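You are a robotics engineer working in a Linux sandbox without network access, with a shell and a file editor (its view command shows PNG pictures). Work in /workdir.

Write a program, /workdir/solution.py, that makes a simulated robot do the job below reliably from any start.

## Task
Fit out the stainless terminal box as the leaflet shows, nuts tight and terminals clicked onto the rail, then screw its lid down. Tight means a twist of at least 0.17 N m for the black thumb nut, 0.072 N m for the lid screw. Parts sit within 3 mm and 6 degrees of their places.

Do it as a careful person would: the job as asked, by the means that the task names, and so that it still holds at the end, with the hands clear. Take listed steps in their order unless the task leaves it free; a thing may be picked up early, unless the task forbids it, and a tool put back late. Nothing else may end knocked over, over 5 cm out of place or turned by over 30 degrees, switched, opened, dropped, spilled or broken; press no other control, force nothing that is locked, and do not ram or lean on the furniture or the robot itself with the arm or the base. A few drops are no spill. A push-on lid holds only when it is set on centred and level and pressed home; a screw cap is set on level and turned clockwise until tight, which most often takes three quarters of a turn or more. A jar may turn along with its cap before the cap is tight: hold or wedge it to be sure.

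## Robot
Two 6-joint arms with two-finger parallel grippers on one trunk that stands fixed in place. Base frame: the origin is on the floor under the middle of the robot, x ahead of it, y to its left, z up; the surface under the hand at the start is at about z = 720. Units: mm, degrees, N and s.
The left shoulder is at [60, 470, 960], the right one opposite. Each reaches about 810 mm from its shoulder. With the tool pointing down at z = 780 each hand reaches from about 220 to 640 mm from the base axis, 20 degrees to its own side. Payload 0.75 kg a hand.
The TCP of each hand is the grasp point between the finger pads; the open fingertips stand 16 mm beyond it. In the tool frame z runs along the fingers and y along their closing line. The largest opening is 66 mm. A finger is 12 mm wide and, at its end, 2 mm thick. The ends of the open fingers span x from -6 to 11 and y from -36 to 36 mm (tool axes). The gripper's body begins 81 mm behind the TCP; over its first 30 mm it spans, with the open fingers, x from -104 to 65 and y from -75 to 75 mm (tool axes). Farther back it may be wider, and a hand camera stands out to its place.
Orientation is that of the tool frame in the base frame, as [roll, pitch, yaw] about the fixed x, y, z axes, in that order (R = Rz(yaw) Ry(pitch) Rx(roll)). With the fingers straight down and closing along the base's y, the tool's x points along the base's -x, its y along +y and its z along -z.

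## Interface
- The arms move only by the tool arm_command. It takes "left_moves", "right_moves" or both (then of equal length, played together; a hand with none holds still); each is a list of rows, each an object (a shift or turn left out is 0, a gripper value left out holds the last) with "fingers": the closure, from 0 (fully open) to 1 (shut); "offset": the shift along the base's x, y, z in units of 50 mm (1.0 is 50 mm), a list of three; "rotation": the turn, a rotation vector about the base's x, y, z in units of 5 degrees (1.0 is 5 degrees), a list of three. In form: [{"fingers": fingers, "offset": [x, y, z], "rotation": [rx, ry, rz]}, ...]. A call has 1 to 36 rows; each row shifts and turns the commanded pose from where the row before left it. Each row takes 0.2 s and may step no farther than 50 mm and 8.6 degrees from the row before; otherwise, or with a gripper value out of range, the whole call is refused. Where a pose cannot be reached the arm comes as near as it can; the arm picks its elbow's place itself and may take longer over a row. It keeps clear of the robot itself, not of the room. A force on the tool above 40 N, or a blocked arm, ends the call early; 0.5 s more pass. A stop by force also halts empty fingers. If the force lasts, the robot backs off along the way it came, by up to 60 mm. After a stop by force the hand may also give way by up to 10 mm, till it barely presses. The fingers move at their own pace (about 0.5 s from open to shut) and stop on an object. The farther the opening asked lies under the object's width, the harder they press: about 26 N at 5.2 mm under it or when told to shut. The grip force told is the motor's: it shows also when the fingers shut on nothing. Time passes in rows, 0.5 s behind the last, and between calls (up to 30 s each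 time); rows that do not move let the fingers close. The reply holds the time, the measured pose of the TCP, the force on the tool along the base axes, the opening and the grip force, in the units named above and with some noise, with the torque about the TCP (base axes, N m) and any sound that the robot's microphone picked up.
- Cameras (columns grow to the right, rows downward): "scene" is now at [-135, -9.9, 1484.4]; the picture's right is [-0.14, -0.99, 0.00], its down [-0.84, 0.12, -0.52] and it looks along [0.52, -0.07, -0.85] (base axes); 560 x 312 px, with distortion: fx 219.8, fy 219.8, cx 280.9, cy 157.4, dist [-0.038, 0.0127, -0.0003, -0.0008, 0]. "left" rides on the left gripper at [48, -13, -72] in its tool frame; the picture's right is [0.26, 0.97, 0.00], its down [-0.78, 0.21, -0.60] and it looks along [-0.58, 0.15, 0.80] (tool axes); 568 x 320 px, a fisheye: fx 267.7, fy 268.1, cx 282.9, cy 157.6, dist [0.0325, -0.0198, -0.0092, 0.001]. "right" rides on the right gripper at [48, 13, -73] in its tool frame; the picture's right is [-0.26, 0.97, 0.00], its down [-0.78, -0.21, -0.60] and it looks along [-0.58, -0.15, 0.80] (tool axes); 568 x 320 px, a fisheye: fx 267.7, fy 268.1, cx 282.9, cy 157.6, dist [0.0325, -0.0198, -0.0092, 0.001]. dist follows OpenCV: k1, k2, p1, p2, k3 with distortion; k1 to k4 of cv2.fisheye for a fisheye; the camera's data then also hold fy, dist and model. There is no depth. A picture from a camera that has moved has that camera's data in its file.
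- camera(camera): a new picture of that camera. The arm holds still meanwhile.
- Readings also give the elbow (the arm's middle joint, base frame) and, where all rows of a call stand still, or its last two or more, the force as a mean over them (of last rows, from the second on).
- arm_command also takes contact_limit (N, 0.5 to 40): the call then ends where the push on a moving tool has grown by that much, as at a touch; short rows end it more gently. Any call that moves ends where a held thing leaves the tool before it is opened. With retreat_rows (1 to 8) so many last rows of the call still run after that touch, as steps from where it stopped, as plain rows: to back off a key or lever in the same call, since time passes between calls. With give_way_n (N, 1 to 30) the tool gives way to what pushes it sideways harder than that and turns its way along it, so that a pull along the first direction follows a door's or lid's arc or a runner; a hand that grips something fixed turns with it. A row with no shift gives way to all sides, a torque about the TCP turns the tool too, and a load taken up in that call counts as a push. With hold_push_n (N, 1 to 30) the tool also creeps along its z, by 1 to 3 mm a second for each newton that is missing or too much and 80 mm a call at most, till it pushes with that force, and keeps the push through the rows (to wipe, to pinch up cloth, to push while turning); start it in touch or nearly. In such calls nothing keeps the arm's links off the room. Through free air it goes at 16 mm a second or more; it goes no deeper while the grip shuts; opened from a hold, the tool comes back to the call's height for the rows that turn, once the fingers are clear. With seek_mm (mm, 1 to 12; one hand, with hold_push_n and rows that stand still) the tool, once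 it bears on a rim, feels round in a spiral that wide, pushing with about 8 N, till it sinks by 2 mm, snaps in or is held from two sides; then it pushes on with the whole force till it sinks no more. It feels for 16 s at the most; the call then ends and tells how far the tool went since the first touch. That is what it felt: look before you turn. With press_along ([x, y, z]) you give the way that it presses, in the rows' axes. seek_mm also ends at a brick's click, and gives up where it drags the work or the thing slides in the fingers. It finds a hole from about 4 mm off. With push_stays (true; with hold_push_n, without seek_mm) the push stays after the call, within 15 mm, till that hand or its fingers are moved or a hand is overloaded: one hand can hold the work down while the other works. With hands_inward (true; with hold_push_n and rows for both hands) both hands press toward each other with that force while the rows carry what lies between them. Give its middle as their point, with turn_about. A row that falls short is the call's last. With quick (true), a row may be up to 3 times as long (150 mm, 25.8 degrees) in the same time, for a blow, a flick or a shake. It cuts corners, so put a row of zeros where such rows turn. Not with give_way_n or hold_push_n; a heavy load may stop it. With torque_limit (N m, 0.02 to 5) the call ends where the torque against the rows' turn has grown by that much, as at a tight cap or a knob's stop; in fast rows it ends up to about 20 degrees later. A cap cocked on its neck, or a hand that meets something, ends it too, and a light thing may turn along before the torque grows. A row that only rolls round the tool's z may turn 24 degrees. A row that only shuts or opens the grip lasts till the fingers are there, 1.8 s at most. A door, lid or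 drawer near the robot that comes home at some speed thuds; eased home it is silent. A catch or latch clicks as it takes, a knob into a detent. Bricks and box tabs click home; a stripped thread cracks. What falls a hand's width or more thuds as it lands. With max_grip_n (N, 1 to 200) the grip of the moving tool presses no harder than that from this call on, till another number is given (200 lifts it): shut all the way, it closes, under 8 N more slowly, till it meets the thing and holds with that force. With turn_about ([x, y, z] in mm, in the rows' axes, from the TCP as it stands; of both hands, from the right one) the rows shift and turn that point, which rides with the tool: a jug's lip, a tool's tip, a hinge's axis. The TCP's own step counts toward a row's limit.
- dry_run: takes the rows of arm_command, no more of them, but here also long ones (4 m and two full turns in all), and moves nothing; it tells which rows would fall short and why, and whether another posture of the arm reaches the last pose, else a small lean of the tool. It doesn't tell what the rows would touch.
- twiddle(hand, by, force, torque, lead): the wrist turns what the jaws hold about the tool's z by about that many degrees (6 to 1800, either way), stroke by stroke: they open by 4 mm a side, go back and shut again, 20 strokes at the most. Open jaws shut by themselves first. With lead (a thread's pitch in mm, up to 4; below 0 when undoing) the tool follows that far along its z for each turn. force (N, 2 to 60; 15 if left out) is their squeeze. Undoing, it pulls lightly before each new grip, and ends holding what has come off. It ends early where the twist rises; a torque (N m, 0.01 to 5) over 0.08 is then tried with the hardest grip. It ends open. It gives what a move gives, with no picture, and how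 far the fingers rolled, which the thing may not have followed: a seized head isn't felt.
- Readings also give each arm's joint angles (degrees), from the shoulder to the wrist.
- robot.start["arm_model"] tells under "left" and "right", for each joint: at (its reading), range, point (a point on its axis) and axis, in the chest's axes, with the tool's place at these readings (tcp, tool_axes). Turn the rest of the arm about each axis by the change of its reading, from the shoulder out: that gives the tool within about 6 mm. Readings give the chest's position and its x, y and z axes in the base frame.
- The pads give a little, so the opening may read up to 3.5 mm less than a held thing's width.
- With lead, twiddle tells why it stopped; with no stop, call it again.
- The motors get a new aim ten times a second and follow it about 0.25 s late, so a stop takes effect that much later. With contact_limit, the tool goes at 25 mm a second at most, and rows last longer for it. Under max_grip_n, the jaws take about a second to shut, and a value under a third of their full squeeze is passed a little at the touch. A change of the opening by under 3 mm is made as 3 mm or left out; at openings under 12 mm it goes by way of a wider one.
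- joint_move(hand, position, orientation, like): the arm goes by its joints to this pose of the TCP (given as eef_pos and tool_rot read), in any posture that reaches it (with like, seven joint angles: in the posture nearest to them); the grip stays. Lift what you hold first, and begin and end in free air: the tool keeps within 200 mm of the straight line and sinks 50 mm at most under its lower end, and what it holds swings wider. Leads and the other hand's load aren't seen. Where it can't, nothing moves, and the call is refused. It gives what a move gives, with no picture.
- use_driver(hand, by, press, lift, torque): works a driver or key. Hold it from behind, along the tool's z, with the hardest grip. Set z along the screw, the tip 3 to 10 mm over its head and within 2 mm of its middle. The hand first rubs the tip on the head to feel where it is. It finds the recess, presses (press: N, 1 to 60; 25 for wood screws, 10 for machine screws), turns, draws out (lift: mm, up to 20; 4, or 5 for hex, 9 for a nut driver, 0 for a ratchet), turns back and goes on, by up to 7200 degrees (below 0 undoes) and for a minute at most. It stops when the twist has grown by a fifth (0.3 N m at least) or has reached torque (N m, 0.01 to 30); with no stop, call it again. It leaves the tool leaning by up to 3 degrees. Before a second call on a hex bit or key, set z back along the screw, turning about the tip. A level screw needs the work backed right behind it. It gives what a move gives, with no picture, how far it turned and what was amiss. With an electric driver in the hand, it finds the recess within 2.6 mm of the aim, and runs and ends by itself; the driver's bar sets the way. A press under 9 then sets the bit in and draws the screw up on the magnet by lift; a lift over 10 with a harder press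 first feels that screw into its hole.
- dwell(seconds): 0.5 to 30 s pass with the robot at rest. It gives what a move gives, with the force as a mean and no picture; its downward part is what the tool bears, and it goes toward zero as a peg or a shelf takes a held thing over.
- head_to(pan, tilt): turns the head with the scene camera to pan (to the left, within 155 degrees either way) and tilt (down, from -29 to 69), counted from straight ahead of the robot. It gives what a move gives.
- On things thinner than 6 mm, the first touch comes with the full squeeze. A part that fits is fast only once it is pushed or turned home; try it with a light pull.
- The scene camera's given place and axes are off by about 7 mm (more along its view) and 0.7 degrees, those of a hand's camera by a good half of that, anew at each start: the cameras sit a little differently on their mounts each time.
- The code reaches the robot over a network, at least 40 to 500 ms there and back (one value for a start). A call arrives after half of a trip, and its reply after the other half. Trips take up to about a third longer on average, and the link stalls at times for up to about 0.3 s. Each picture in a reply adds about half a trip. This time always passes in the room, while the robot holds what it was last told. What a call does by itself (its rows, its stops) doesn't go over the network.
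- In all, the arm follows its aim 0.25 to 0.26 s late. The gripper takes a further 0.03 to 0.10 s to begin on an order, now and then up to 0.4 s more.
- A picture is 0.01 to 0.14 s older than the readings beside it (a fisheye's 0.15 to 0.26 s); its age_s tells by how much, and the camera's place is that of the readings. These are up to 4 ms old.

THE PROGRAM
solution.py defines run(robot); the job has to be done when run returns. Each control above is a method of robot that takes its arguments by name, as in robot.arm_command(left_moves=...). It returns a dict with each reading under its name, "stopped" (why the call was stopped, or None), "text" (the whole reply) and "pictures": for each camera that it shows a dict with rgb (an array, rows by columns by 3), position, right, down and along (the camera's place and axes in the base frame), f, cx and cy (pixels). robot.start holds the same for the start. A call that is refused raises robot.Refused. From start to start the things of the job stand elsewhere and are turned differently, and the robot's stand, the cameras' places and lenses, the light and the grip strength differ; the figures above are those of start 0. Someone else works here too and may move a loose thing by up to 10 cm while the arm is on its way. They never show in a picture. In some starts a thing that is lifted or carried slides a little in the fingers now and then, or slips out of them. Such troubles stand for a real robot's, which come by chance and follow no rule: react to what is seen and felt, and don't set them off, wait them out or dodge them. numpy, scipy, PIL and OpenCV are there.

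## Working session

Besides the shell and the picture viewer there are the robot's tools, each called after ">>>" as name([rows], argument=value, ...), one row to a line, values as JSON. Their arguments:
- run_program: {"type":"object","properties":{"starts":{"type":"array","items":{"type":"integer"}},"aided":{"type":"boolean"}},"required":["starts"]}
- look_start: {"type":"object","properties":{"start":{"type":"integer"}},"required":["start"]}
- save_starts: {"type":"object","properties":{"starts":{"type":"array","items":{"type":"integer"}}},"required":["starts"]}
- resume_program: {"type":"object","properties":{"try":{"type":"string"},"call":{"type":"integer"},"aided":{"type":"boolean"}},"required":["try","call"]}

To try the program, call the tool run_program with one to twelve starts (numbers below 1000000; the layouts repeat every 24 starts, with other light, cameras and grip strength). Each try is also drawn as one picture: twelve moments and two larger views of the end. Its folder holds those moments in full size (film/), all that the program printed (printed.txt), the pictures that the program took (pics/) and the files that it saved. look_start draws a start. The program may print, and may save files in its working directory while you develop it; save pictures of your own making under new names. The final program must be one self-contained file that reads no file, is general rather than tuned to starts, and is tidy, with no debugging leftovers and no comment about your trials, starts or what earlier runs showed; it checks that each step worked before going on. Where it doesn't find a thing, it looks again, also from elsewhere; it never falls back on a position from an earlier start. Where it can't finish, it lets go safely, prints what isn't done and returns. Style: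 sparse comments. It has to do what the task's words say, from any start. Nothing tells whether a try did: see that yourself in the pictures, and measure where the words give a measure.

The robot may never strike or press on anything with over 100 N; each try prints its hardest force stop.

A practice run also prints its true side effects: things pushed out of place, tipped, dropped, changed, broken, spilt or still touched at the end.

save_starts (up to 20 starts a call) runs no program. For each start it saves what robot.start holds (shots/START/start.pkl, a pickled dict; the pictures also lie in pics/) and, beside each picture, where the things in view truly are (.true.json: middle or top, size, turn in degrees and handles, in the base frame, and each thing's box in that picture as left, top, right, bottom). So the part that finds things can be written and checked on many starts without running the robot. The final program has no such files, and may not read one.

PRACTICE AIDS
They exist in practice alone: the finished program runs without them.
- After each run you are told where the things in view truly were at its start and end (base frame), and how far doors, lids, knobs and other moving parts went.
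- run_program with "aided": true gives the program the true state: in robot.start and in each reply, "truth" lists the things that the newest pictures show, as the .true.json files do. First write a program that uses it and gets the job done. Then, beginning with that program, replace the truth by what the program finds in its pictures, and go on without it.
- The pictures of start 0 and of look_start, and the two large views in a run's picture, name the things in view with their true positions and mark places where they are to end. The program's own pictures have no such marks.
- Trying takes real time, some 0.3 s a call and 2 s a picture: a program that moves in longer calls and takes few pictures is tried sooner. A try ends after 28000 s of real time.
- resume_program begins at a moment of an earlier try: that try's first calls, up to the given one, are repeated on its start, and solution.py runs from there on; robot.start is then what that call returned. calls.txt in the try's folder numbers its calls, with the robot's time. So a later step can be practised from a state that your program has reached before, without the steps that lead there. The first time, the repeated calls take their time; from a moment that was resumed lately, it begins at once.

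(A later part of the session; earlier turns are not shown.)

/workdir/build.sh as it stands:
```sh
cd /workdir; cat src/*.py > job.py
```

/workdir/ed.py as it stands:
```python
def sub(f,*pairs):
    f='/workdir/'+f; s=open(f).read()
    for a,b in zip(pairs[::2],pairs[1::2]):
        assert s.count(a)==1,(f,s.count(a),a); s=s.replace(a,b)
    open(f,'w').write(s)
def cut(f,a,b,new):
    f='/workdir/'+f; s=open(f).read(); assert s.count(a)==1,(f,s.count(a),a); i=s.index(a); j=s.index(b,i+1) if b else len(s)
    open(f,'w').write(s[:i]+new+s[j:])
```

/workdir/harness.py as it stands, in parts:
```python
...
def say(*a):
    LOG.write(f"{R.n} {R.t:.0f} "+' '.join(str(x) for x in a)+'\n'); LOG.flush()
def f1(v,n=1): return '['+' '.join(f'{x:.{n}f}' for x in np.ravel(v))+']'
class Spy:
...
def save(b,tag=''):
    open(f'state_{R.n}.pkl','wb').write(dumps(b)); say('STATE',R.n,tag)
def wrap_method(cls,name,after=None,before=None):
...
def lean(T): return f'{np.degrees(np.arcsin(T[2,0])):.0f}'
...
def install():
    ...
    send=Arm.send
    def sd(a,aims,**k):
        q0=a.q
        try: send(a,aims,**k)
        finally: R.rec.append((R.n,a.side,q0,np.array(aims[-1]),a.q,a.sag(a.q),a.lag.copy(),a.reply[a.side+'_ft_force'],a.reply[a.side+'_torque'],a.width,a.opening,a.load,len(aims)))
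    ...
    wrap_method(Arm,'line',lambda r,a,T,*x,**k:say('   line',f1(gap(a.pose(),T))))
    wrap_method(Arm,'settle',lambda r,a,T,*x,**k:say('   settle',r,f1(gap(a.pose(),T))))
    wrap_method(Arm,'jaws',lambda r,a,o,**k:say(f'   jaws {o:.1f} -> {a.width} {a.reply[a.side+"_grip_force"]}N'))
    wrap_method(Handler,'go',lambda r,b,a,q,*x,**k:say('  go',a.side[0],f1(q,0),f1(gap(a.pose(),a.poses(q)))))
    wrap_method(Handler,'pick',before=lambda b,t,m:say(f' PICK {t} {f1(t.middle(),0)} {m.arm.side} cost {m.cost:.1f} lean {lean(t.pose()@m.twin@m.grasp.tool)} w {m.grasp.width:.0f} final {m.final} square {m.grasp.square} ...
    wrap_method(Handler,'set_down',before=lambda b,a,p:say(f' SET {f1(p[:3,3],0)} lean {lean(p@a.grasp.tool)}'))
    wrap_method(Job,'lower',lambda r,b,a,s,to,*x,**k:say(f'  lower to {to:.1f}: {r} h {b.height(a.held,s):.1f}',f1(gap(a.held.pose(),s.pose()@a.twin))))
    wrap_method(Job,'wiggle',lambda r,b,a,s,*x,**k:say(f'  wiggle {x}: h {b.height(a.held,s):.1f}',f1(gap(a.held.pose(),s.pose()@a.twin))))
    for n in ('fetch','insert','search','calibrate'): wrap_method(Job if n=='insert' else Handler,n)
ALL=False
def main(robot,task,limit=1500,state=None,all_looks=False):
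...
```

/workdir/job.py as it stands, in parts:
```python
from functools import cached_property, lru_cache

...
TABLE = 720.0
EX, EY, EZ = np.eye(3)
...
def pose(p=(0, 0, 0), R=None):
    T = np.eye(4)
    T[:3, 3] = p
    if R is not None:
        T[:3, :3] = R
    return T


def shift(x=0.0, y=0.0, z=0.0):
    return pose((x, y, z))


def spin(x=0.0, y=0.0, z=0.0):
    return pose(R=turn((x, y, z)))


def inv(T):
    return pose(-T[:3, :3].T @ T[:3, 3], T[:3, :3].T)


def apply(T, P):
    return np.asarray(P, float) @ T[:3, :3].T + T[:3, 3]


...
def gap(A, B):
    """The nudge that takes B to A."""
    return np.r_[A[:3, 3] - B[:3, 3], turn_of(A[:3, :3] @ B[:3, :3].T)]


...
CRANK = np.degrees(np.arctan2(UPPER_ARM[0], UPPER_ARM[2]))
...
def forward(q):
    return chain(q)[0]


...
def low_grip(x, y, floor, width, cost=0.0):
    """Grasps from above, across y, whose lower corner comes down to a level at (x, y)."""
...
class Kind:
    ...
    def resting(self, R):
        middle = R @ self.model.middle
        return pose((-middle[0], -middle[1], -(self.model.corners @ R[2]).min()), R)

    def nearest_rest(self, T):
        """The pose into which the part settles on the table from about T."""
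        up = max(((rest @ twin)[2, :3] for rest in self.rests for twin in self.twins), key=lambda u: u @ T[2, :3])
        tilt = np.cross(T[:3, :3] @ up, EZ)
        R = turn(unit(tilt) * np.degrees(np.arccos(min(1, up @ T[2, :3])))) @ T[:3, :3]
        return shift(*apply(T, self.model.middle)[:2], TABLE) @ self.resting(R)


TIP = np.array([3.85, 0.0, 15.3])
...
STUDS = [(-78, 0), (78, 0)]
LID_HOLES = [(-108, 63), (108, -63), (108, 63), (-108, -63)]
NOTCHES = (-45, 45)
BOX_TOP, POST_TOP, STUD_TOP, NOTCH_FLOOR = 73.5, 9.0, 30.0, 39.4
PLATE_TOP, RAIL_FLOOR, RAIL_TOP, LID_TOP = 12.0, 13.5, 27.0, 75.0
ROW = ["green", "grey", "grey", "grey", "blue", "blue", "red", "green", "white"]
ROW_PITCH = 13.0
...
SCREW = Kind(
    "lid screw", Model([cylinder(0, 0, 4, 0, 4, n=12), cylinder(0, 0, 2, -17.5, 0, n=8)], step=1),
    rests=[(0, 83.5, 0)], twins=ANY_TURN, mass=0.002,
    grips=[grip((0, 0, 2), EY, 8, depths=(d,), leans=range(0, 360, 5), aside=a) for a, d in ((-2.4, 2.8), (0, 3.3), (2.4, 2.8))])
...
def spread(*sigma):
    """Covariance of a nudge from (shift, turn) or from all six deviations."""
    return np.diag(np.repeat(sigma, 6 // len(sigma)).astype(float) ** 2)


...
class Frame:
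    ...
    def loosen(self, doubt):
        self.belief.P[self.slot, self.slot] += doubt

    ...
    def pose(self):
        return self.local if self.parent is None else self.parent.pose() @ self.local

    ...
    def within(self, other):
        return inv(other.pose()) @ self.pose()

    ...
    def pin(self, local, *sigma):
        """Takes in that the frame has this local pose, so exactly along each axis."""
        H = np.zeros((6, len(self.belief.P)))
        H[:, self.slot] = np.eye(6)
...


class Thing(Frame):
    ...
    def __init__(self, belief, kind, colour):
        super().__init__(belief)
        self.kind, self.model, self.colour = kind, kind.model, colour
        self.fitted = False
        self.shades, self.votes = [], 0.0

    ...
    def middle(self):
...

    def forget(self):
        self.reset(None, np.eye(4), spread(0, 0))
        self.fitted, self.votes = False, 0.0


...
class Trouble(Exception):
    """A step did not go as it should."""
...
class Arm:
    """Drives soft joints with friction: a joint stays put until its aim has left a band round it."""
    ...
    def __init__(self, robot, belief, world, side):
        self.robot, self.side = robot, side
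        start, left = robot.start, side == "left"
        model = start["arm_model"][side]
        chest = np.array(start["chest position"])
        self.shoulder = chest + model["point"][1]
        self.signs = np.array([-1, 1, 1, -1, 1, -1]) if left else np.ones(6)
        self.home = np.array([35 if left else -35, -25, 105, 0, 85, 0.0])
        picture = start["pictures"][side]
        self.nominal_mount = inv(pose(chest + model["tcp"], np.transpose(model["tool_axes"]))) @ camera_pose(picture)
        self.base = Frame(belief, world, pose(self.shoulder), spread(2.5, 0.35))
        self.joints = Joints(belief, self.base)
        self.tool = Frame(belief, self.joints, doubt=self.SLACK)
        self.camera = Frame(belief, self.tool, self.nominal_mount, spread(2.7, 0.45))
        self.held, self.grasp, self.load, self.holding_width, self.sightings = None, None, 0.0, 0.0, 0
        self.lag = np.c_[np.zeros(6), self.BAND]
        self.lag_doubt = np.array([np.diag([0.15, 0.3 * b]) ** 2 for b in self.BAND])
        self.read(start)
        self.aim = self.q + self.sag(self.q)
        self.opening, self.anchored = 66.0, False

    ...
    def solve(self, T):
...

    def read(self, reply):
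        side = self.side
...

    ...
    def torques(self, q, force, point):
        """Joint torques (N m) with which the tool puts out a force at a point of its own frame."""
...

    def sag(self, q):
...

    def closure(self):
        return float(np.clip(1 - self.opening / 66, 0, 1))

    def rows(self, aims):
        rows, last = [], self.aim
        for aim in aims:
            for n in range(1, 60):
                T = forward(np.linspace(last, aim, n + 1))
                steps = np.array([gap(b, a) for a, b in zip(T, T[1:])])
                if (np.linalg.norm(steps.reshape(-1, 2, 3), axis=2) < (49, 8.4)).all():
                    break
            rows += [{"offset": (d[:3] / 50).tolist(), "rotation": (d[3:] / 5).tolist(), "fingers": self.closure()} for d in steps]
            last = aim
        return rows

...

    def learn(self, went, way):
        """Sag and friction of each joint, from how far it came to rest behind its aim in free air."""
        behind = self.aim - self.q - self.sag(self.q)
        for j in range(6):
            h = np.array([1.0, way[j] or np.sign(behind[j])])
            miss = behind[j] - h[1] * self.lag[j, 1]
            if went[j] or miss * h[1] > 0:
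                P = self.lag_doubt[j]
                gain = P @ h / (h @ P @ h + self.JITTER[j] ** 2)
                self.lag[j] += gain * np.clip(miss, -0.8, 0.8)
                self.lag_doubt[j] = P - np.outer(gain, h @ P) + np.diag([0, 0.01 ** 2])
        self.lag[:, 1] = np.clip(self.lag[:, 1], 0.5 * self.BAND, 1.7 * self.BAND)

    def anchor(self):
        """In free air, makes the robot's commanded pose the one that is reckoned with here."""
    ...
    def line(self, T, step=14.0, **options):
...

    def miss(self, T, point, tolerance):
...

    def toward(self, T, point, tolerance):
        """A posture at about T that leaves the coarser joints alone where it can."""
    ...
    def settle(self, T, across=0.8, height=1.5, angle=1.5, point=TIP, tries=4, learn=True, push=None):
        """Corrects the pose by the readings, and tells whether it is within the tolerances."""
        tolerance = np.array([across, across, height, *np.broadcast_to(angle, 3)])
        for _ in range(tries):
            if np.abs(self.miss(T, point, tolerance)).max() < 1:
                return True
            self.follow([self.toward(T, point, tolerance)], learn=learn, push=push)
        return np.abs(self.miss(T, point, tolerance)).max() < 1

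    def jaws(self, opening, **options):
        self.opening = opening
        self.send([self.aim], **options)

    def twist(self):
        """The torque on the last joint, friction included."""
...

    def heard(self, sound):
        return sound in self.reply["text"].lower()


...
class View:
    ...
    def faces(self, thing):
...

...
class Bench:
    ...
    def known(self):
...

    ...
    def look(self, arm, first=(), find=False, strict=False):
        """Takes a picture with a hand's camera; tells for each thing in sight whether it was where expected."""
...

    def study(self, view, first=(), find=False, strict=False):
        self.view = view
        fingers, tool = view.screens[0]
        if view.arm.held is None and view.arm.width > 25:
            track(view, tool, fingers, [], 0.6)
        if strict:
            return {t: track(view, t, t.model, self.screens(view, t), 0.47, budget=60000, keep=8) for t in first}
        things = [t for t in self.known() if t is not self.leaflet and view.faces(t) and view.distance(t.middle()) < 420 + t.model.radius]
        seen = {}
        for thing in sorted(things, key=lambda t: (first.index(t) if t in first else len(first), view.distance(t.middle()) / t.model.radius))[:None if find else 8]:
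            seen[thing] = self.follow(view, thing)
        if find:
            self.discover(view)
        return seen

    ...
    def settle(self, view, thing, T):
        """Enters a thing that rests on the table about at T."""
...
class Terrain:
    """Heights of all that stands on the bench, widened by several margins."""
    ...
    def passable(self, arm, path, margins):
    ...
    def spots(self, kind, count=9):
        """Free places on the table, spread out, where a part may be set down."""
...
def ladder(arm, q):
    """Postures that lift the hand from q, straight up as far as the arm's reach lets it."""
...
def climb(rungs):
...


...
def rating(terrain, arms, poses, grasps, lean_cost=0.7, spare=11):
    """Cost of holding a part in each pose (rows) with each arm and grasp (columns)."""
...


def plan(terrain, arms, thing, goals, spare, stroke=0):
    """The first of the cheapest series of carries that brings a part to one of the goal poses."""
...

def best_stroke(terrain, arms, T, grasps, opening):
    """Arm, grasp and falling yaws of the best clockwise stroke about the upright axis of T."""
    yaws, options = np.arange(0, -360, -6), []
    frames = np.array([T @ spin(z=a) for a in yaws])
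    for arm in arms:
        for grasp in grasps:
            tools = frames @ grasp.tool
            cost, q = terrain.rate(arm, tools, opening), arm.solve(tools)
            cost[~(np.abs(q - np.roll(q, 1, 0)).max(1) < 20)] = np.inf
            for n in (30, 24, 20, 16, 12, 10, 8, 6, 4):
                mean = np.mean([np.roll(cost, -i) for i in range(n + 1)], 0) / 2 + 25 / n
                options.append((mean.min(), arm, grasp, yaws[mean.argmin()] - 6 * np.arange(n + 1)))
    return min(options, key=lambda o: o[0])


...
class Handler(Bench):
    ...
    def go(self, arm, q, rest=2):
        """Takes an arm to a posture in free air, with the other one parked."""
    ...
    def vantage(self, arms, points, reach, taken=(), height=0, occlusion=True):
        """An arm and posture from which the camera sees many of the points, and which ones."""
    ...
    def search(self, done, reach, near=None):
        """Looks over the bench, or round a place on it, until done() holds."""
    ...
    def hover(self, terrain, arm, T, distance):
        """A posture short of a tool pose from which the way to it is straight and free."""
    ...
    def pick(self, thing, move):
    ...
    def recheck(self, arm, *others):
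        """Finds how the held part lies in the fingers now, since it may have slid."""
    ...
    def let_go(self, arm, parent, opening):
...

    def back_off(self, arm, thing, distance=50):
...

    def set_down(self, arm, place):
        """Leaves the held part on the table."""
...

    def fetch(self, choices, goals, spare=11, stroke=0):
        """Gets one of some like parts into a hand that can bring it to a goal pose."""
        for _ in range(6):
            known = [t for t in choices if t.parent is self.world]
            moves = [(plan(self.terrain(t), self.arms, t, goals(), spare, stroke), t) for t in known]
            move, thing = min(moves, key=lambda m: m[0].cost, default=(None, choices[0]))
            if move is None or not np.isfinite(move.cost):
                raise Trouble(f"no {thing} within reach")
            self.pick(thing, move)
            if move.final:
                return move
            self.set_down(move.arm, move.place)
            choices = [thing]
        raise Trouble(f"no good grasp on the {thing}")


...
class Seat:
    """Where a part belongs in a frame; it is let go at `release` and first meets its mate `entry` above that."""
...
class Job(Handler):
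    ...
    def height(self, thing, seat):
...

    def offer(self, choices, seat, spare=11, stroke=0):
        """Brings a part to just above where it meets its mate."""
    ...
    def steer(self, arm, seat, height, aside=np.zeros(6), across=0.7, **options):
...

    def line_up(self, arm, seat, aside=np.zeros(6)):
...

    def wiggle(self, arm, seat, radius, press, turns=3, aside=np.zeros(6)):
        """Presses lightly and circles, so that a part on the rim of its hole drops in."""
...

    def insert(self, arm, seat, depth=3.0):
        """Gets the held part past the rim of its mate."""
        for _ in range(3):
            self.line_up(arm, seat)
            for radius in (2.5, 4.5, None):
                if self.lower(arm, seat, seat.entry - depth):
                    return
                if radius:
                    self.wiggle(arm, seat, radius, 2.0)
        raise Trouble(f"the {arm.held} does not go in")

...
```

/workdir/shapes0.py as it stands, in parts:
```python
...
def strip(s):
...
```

```bash
cd /workdir
python - <<'E'
from ed import *
cut('src/e_arm.py','    def rows(self','    def learn(self','''    def rows(self, aims, openings):
        rows, last = [], self.aim
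        for aim, opening in zip(aims, openings):
            for n in range(1, 60):
                T = forward(np.linspace(last, aim, n + 1))
                steps = np.array([gap(b, a) for a, b in zip(T, T[1:])])
                if (np.linalg.norm(steps.reshape(-1, 2, 3), axis=2) < (49, 8.4)).all():
                    break
            fingers = float(np.clip(1 - opening / 66, 0, 1))
            rows += [{"offset": (d[:3] / 50).tolist(), "rotation": (d[3:] / 5).tolist(), "fingers": fingers} for d in steps]
            last = aim
        return rows

    def send(self, aims, openings, **options):
        aims = np.array(aims)
        if not np.isfinite(aims).all():
            raise Trouble("a pose is out of reach")
        aims[:, 2] = np.maximum(aims[:, 2], CRANK + 6)
        rows, self.opening, self.sounds = self.rows(aims, openings), openings[-1], ""
        for i in range(0, len(rows), 36):
            reply = self.robot.arm_command(**{self.side + "_moves": rows[i:i + 36]}, **options)
            self.read(reply)
            self.sounds += " ".join(line for line in reply["text"].lower().splitlines() if "heard" in line)
            if reply["stopped"] or "now the measured one" in reply["text"]:
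                self.aim, self.anchored = self.q, False
                raise Trouble(reply["stopped"] or "the arm fell short")
        self.aim = aims[-1]

    def follow(self, path, rest=0, push=None, learn=False, jaws=None, **options):
        """Leads the joints along a path, putting out a push; jaws = (n, opening) works the fingers after n postures."""
        start = at = self.q
        aims, way = [self.aim], np.zeros(6)
        for q, force in zip(path, np.broadcast_to(0 if push is None else push, (len(path), 3))):
            way = np.sign(q - at) * ((np.abs(q - at) > 0.06) | (way * (q - at) > 0))
            at = np.where(way, q, at)
            extra = self.torques(at, force, TIP) / self.STIFFNESS
            aims.append(at + self.sag(at) + extra + np.where(way, way, np.clip(extra / self.BAND, -1, 1)) * self.lag[:, 1])
        n, opening = jaws or (0, self.opening)
        aims = aims[1:n + 1] + aims[n if jaws else 1:] + aims[-1:] * rest
        self.send(aims, [self.opening] * n + [opening] * (len(aims) - n), **options)
        self.lag_doubt[:, 0, 0] += min(0.14, 0.015 + 0.003 * np.abs(self.q - start).max()) ** 2
        if learn:
            self.learn(way * (way * (self.q - start) > 0.04), way)

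''')
sub('src/e_arm.py','''    def closure(self):
        return float(np.clip(1 - self.opening / 66, 0, 1))

''','','''        self.opening = opening
        self.send([self.aim], **options)''','''        self.send([self.aim], [opening], **options)''',
'''    def heard(self, sound):
        return sound in self.reply["text"].lower()''','''    def heard(self, *sounds):
        return any(sound in self.sounds for sound in sounds)''',
'self.opening, self.anchored = 66.0, False','self.opening, self.anchored, self.sounds = 66.0, False, ""',
'''        for _ in range(tries):
            if np.abs(self.miss(T, point, tolerance)).max() < 1:
                return True
            self.follow([self.toward(T, point, tolerance)], learn=learn, push=push)
''','''        urge = np.zeros(6)
        for _ in range(tries):
            if np.abs(self.miss(T, point, tolerance)).max() < 1:
                return True
            start = self.q
            step = self.toward(T, point, tolerance) - start
            urge *= urge * step > 0
            self.follow([start + step + urge], learn=learn, push=push)
            urge += 0.35 * self.BAND * np.sign(step) * (np.abs(step) > 0.06) * ((self.q - start) * step < 0.4 * step ** 2)
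''')
sub('src/g_scene.py','if t is not self.leaflet and view.faces(t) and','if t is not self.leaflet and not (t.fitted and t.kind is SCREW) and view.faces(t)\n                  and')
cut('src/i_hand.py','    def fetch(self',None,'''    def locate(self, choices):
        """Makes sure that the place of one of these parts is known."""
        def found():
            return any(t.parent is not None for t in choices)

        for near, reach in [(t.last_seen, 330) for t in choices if t.last_seen is not None][:2] + [(None, 380), (None, 280)]:
            if self.search(found, reach, near):
                return
        raise Trouble(f"no {choices[0]} is to be seen")

    def fetch(self, choices, goals, spare=11, stroke=0):
        """Gets one of some like parts into a hand that can bring it to a goal pose."""
        self.locate(choices)
        for _ in range(7):
            moves = [(plan(self.terrain(t), self.arms, t, goals(), spare, stroke), t) for t in choices if t.parent is not None]
            move, thing = min(moves, key=lambda m: m[0].cost, default=(None, choices[0]))
            if move is None or not np.isfinite(move.cost):
                raise Trouble(f"no {thing} within reach")
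            self.pick(thing, move)
            if move.final:
                return move
            self.set_down(move.arm, move.place)
            choices = [thing]
        raise Trouble(f"no good grasp on the {thing}")

    def lift_clear(self, arm):
        arm.follow(climb(ladder(arm, arm.q)[:3]), 1)
        arm.anchor()

    def recover(self):
        """After trouble: brings the hands into free air and empties them."""
        for arm in self.arms:
            thing = arm.held
            if thing is None and arm.width < 60 and arm.opening < 3:
                arm.jaws(min(66, arm.width + 8))
            if not self.terrain().passable(arm, [arm.q], Terrain.WIDE) or not arm.anchored:
                self.lift_clear(arm)
            if thing is None:
                continue
            arm.jaws(0)
            if arm.width < max(0.5 * arm.grasp.width, arm.holding_width - 8):
                thing.forget()
                arm.held, arm.load = None, 0.0
                arm.jaws(66)
            else:
                self.set_down(arm, free_stage(self.terrain(), arm, thing))
''')
sub('src/d_belief.py','self.shades, self.votes = [], 0.0','self.shades, self.votes, self.last_seen = [], 0.0, None',
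'''    def forget(self):
''','''    def forget(self):
        self.last_seen = self.middle()
''')
sub('src/h_plan.py','def best_stroke(','''def free_stage(terrain, arm, thing):
    """The handiest place on the table for the part that the arm holds."""
    stages = terrain.stages(thing.kind)
    if not arm.grasp.square:
        stages = np.array([shift(*p, TABLE) @ spin(z=yaw) @ thing.kind.resting(thing.kind.nearest_rest(thing.pose())[:3, :3])
                           for p in terrain.spots(thing.kind) for yaw in range(0, 360, 30)]).reshape(-1, 4, 4)
    cost = rating(terrain, [arm], stages, [arm.grasp])[:, 0] + np.linalg.norm(stages[:, :2, 3] - thing.middle()[:2], axis=1) / 400
    if not np.isfinite(cost).any():
        raise Trouble(f"no room for the {thing}")
    return stages[cost.argmin()]


def best_stroke(''')
cut('src/j_job.py','    def insert(self',None,'''    def work_down(self, arm, seat, to, radii, aside=np.zeros(6), slack=0.7):
        """Lowers the held part, with a wiggle wherever it is held up."""
        for radius in (*radii, None):
            self.lower(arm, seat, to, aside=aside)
            if self.height(arm.held, seat) < to + slack:
                return True
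            if radius:
                self.wiggle(arm, seat, radius, 2.0, 2 + (radius > 3), aside)
        return False

    def insert(self, arm, seat, to, slack=2.0, aside=np.zeros(6), radii=(2.5, 4.5)):
        """Gets the held part past the rim of its mate and down to a height."""
        for _ in range(3):
            self.line_up(arm, seat, aside)
            if self.work_down(arm, seat, max(to, seat.entry - 3.5), radii, aside) and self.work_down(arm, seat, to, (1.5, 3), aside, slack):
                return
        raise Trouble(f"the {arm.held} does not go in")

    def press(self, arm, forces):
        """Presses the held part down ever harder until it snaps in."""
        q, snapped = arm.q, False
        for force in forces:
            arm.follow([q] * 3, 1, push=np.outer((force - 4, force - 2, force), -EZ))
            snapped = arm.heard("snap", "click")
            if snapped:
                break
        arm.follow([arm.q] * 2, 1, push=np.outer((force / 2, 0.5), -EZ))
        return snapped

    def leave(self, arm, seat, opening, exact=0.7):
        thing = arm.held
        self.let_go(arm, seat.frame, opening)
        thing.local = thing.local @ inv(arm.twin)
        thing.loosen(spread(1, 1, 20, 10, 10, 2))
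        thing.pin(seat.local, exact, exact, 1.5, 1, 1, exact)
        thing.fitted = True
        self.back_off(arm, thing)
        return thing

    def check(self, arm, thing, seat):
        """Looks whether the part lies in its seat; if it lies elsewhere, it counts as loose again."""
        thing.loosen(spread(1, 1, 1.5, *[60 / thing.model.radius] * 3))
        taken = []
        while not self.look(arm, [self.box, thing]).get(thing) and len(taken) < 3:
            _, q, _ = self.vantage([arm], apply(thing.pose(), thing.model.corners), 300 + thing.model.radius, taken)
            self.go(arm, q)
            taken.append(q)
            thing.loosen(spread(1.5, 1.5, 2, *[100 / thing.model.radius] * 3))
        off = gap(thing.within(seat.frame), seat.local)
        if np.linalg.norm(off[:3]) > 3.5 or np.linalg.norm(off[3:]) > 6:
            thing.fitted = False
            raise Trouble(f"the {thing} does not lie in its place")

    def loose(self, things, colour=None):
        return [t for t in things if not t.fitted and colour in (None, t.colour)]

    def fit_plate(self):
        seat = Seat(self.box, shift(z=POST_TOP), 9, 60, shift(z=13) @ spin(x=5))
        arm = self.offer([self.plate], seat, 5)
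        self.insert(arm, seat, -3, 7)
        self.check(arm, self.leave(arm, seat, 17), seat)

    def fit_rail(self):
        seat = Seat(self.box, shift(z=PLATE_TOP), STUD_TOP - PLATE_TOP, 45)
        arm = self.offer([self.rail], seat)
        self.insert(arm, seat, 0)
        self.press(arm, (6, 12))
        self.check(arm, self.leave(arm, seat, 43), seat)

    def start_nut(self, stud):
        seat = Seat(self.box, shift(*stud, RAIL_FLOOR), STUD_TOP - RAIL_FLOOR - 6.5, 34, shift(z=6.5))
        arm = self.offer(self.loose(self.nuts), seat, 7)
        self.insert(arm, seat, 0, 3)
        self.leave(arm, seat, 31, 0.3)

    def fit_terminal(self, place):
        seat = Seat(self.box, shift(ROW_PITCH * (place - 4), 0, RAIL_TOP - 5), 5, 43)
        arm = self.offer(self.loose(self.terminals, ROW[place]), seat)
        aside = np.r_[4.5 * self.box.pose()[:3, 0], 0, 0, 0]
        self.steer(arm, seat, seat.clear - 4, aside, 1.5)
        self.insert(arm, seat, 0.5, 1.8, aside, (2, 3))
        for _ in range(3):
            self.steer(arm, seat, self.height(arm.held, seat), -0.1 * aside, 0.8, learn=False, push=-EZ)
            self.recheck(arm, self.box)
            off = gap(arm.held.within(self.box), seat.local @ arm.twin)
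            if np.linalg.norm(off[:2]) < 1.8:
                break
        if np.linalg.norm(off[:2]) > 2.7 or not self.press(arm, (10, 14, 18, 23)):
            raise Trouble(f"the {arm.held} does not click onto the rail")
        self.look(arm, [self.box, self.leave(arm, seat, 59)])

    def fit_entry(self, x):
        seat = Seat(self.box, shift(x, -76.25, NOTCH_FLOOR), BOX_TOP - NOTCH_FLOOR, 48)
        arm = self.offer(self.loose(self.entries), seat)
        self.insert(arm, seat, 0)
        self.press(arm, (8, 14, 20))
        self.check(arm, self.leave(arm, seat, 38), seat)

    def fit_lid(self):
        seat = Seat(self.box, shift(z=LID_SEAT), 7.5, 30)
        arm = self.offer([self.lid], seat)
        self.insert(arm, seat, 0)
        self.press(arm, (8, 16))
        self.check(arm, self.leave(arm, seat, arm.grasp.opening), seat)

    def start_screw(self, hole):
        seat = Seat(self.lid, shift(*hole, LID_THICKNESS), 11.5, 30, shift(z=6))
        arm = self.offer(self.loose(self.screws), seat)
        self.insert(arm, seat, 0, 4)
        self.leave(arm, seat, 15, 0.3)

    def screw_down(self, frame, local, grasps, turns, twist):
        """Turns a nut or screw clockwise, stroke by stroke, until it resists with this much twist."""
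        thing = min((t for t in self.nuts + self.screws if t.fitted), key=lambda t: np.linalg.norm((t.pose() - frame.pose() @ local)[:3, 3]))
        terrain, width, lower = self.terrain(thing), grasps[0].width, 0.0
        cost, arm, grasp, yaws = best_stroke(terrain, self.arms, frame.pose() @ local, grasps, width + 7)
        if not np.isfinite(cost):
            raise Trouble(f"no room to turn the {thing}")
        span = yaws[0] - yaws[-1]

        def tools():
            return np.array([frame.pose() @ local @ shift(z=-lower) @ spin(z=a) @ grasp.tool
                             for a in np.linspace(yaws[0], yaws[-1], int(span / 7.6) + 2)])

        arm.opening = width + 7
        self.go(arm, self.hover(terrain, arm, tools()[0], 30))
        self.look(arm, [self.box, frame])
        arm.line(tools()[0], learn=True)
        felt, misses = [], 0
        for _ in range(int(360 * turns / span) + 4):
            arm.settle(tools()[0], 1.6, 1.3, 2.5, tries=3)
            path = arm.solve(tools())
            arm.follow(path[1:], push=-1.5 * EZ, jaws=(0, 0))
            gripped, cracked = arm.width > 0.8 * width, arm.heard("crack")
            felt.append(arm.twist() * gripped)
            arm.follow(np.r_[[arm.q], path[-2::-1]], 1, learn=True, jaws=(1, width + 7))
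            if not gripped:
                misses, lower = misses + 1, min(lower + 1, 3)
                self.look(arm, [self.box, frame])
            if min(felt[-2:]) > twist and len(felt) > 1 or misses > 8 or cracked:
                break
        self.back_off(arm, thing, 35)
        if not min(felt[-2:]) > twist:
            raise Trouble(f"the {thing} does not get tight")

    def tighten_nut(self, stud):
        self.screw_down(self.box, shift(*stud, RAIL_FLOOR), NUT_TURNING, 10, 0.33)

    def tighten_screw(self, hole):
        self.screw_down(self.lid, shift(*hole, LID_THICKNESS), SCREW_TURNING, 9, 0.17)

    def steps(self):
        yield "the mounting plate", self.fit_plate
        yield "the rail", self.fit_rail
        for n, stud in enumerate(STUDS, 1):
            yield f"thumb nut {n}", partial(self.start_nut, stud)
            yield f"tightening thumb nut {n}", partial(self.tighten_nut, stud)
        for n, colour in enumerate(ROW):
            yield f"terminal {n + 1} ({colour})", partial(self.fit_terminal, n)
        for n, x in enumerate(NOTCHES, 1):
            yield f"cable entry {n}", partial(self.fit_entry, x)
        yield "the lid", self.fit_lid
        for n, hole in enumerate(LID_HOLES, 1):
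            yield f"lid screw {n}", partial(self.start_screw, hole)
            yield f"tightening lid screw {n}", partial(self.tighten_screw, hole)

    def attempt(self, step, tries=6):
        for left in range(tries)[::-1]:
            try:
                self.recover()
                return step()
            except Trouble as trouble:
                print(trouble)
                if not left:
                    raise
''')
sub('src/a_geom.py','cached_property, lru_cache','cached_property, lru_cache, partial')
sub('src/c_parts.py','PLATE_TOP, RAIL_FLOOR, RAIL_TOP, LID_TOP = 12.0, 13.5, 27.0, 75.0','PLATE_TOP, RAIL_FLOOR, RAIL_TOP, LID_SEAT, LID_THICKNESS = 12.0, 13.5, 27.0, 66.0, 10.5')
open('src/c_parts.py','a').write('NUT_TURNING, SCREW_TURNING = low_grip(0, 0, 22, 24), low_grip(0, 0, 0.8, 8)\n')
sub('harness.py','def sd(a,aims,**k):','def sd(a,aims,*x,**k):','try: send(a,aims,**k)','try: send(a,aims,*x,**k)',
"    for n in ('fetch','insert','search','calibrate'): wrap_method(Job if n=='insert' else Handler,n)","""    for n in ('fetch','search','calibrate','locate','recover','lift_clear'): wrap_method(Handler,n)
    for n in ('insert',): wrap_method(Job,n)
    wrap_method(Job,'press',lambda r,b,a,f:say(f'  press {f}: {r}'))
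    wrap_method(Job,'check',lambda r,b,a,t,s:say(f'  CHECK {t}',f1(gap(t.within(s.frame),s.local))))
    for n in [n for n in vars(Job) if n.startswith(('fit_','start_','tighten_'))]:
        wrap_method(Job,n,lambda r,b,*a,n=n:(say('DONE',n,*a,'lags',*[f1(u.lag[:,0],2) for u in b.arms]),save(b)),lambda b,*a,n=n:say('STEP',n,*a))
    bs=job.best_stroke
    def bs2(*a): r=bs(*a); say(f' STROKE {r[1].side} cost {r[0]:.1f} span {r[3][0]-r[3][-1]} lean {lean(r[2].tool)}'); return r
    job.best_stroke=bs2
    tw=Arm.twist
    def tw2(a): r=tw(a); say(f'   twist {r:.3f} lag6 {(a.aim-a.q)[5]:.2f} w {a.width} g {a.reply[a.side+"_grip_force"]} tip',f1(apply(a.pose(),TIP))); return r
    Arm.twist=tw2""")
E
sh build.sh; grep -n "LID_TOP" job.py; cat dev.py | head -40; python p4.py 2>&1 | head -3; cat p4.py
```

```text
import pickle,time
from data import *
def draw(view,bench,z=2,flip=True):
    im=cv2.resize(view.rgb[...,::-1],None,fx=z,fy=z,interpolation=cv2.INTER_CUBIC)
    items=[(t.model,t,bench.screens(view,t)) for t in bench.known() if view.faces(t)]+[(m,f,[]) for m,f in view.screens[:1]]
    for m,f,sc in items:
        P,D,o=edge_points(view,m,f.pose(),sc)
        for u,s in zip(view.project(apply(f.pose(),P)),o): cv2.circle(im,tuple(np.round(((u+.5)*z-.5)*16).astype(int)),8,(0,0,255) if s else (0,255,255),-1,cv2.LINE_AA,4)
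    return np.ascontiguousarray(im[::-1,::-1]) if view.fisheye and flip else im
class Fake:
    def __init__(s,n): s.start=pickle.load(open(f'/workdir/shots/{n}/start.pkl','rb'))
    def camera(s,camera): return {'pictures':{camera:s.next}}
def feed(b,arm,p):
    b.robot.next=p; arm.moved(backward(shift(*-arm.shoulder)@camera_pose(p)@inv(arm.nominal_mount)))
NAME={'mounting plate':'mounting plate','terminal rail':'rail','cable entry':'cable entry','stainless lid':'lid','black thumb nut':'thumb nut','fuse terminal':'red terminal','end stop':'white terminal','stainless case':'box'}
def compare(b,tr):
    out=[]
    for t in tr:
        n=NAME.get(t['name'],t['name']); c=[u for u in b.known() if str(u)==n]
        if not c: out.append(f'MISS {n}{t["centre"]}'); continue
        u=min(c,key=lambda u:np.linalg.norm(u.middle()-t['centre'])); d=np.linalg.norm((u.middle()-t['centre']))
        if d>5: out.append(f'{n}{t["centre"]} off {d:.0f}')
    return out
import job
FITS=[]
_obs=job.Fit.__init__
def _fit(s,view,T,points,*a,**k):
    _obs(s,view,T,points,*a,**k); FITS.append((s.quality,s.oddness,len(points[0]),s.d))
job.Fit.__init__=_fit
_track=job.track
TRACKS=[]
def _tr(view,frame,model,*a,**k):
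    FITS.clear(); r=_track(view,frame,model,*a,**k)
    if FITS:
        f=max(FITS,key=lambda f:f[0]-.004*f[1]); TRACKS.append(f"{str(frame)[:5] if hasattr(frame,'kind') else 'fing'}{'' if r else '!'} {f[0]:.2f}/{f[1]:.0f}/{f[2]}")
    FITS.clear(); return r
job.track=_tr
def tracks():
    s=' '.join(TRACKS); TRACKS.clear(); return s
from p1 import *
for s in map(int,sys.argv[1:]):
    b=staged(s,Job); out=[]
    for th,L in seats(b):
        if th.parent is not None and th.kind is not NUT: th.local=b.box.pose()@(L if th is not b.plate else shift(z=9))
        if th is b.rail:
            for i in (0,1):
                t=time.time(); c,a,g,y=best_stroke(b.terrain(),b.arms,b.box.pose()@shift(*STUDS[i],13.5),low_grip(0,0,18,24),32); out.append(f'N{a.side[0]}{c:.1f}/{y[0]-y[-1]}/{np.degrees(np.arcsin(g.tool[2,0])):.0f}')
    b.lid.reset(b.world,b.box.pose()@shift(z=66),spread(0,0))
    for i in range(4):
        T=b.box.pose()@shift(*LID_HOLES[i],76.5)
        c,a,g,y=best_stroke(b.terrain(),b.arms,T,low_grip(0,0,.8,8),16); out.append(f'S{a.side[0]}{c:.1f}/{y[0]-y[-1]}/{np.degrees(np.arcsin(g.tool[2,0])):.0f}')
        th=b.screws[0]; th.reset(b.world,shift(300,-100+50*i,TABLE)@spin(z=70*i+s*20)@SCREW.rests[0],spread(0,0)); goals=[T@shift(z=7)@w for w in ANY_TURN]; txt=''
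        for n in range(3):
            m=plan(b.terrain(th),b.arms,th,goals,11,4)
            if not np.isfinite(m.cost): txt+='FAIL'; break
            A=th.pose()@m.twin@m.grasp.tool; P=goals[m.place] if m.final else m.place; B=P@m.grasp.tool
            txt+=(f'[{m.cost:.0f}]' if n==0 else '')+f"{m.arm.side[0].upper()}{'' if m.grasp.square else '*'}{np.degrees(np.arcsin(A[2,0])):.0f}>{np.degrees(np.arcsin(B[2,0])):.0f} "
            th.local=P
            if m.final: break
        out.append(txt); th.forget()
    print(s,BOXES[s],' '.join(out),flush=True)
```

```bash
cd /workdir && sed -i 's/not (t.fitted and t.kind is SCREW)/not (t.fitted and t.kind in (NUT, SCREW))/' src/g_scene.py && sh build.sh && cat > exp4.py <<'E'
from exp import *
def part(b,n,pick,tries=3):
    opening(b,n,lambda b:b.parts[:-2])
    for name,step in b.steps():
        if any(p in name for p in pick):
            try: b.attempt(step,tries)
            except Trouble as e: say('GAVE UP',name,e); print('GAVE UP',name); return
    say('ALL DONE')
PLAN={3:('plate','rail','nut'),6:('plate','rail','nut'),2:('plate','rail','nut'),4:('the lid','screw'),9:('the lid','screw'),16:('the lid','screw'),5:('entry','the lid','screw'),
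 8:('plate','rail','terminal'),11:('plate','rail','terminal'),18:('plate','rail','terminal'),17:('entry','the lid','screw')}
def task(b,n): part(b,n,PLAN[n])
E
cat > solution.py <<'E'
import sys, os; sys.path.insert(0,'/workdir')
import harness, exp4
def run(robot): harness.main(robot,exp4.task,limit=1150)
E
python -c "import exp4"; cat > sm.py <<'E'
import sys,glob,re
# short summary of logs: sm.py RUN [pattern]
pat=sys.argv[2] if len(sys.argv)>2 else 'DONE|TROUBLE|GAVE|missing|Error|REFUSED|TEXT'
for f in sorted(glob.glob(f'runs/{sys.argv[1]}*/log.txt'),key=lambda f:int(f.split('start')[1].split('/')[0])):
    out=[re.sub(r'\s+',' ',l.split(' lags')[0].strip())[:int(sys.argv[3]) if len(sys.argv)>3 else 110] for l in open(f) if re.search(pat,l)]
    print('##',f.split('/')[1],' ; '.join(out))
E
```

```text
(no output)
```

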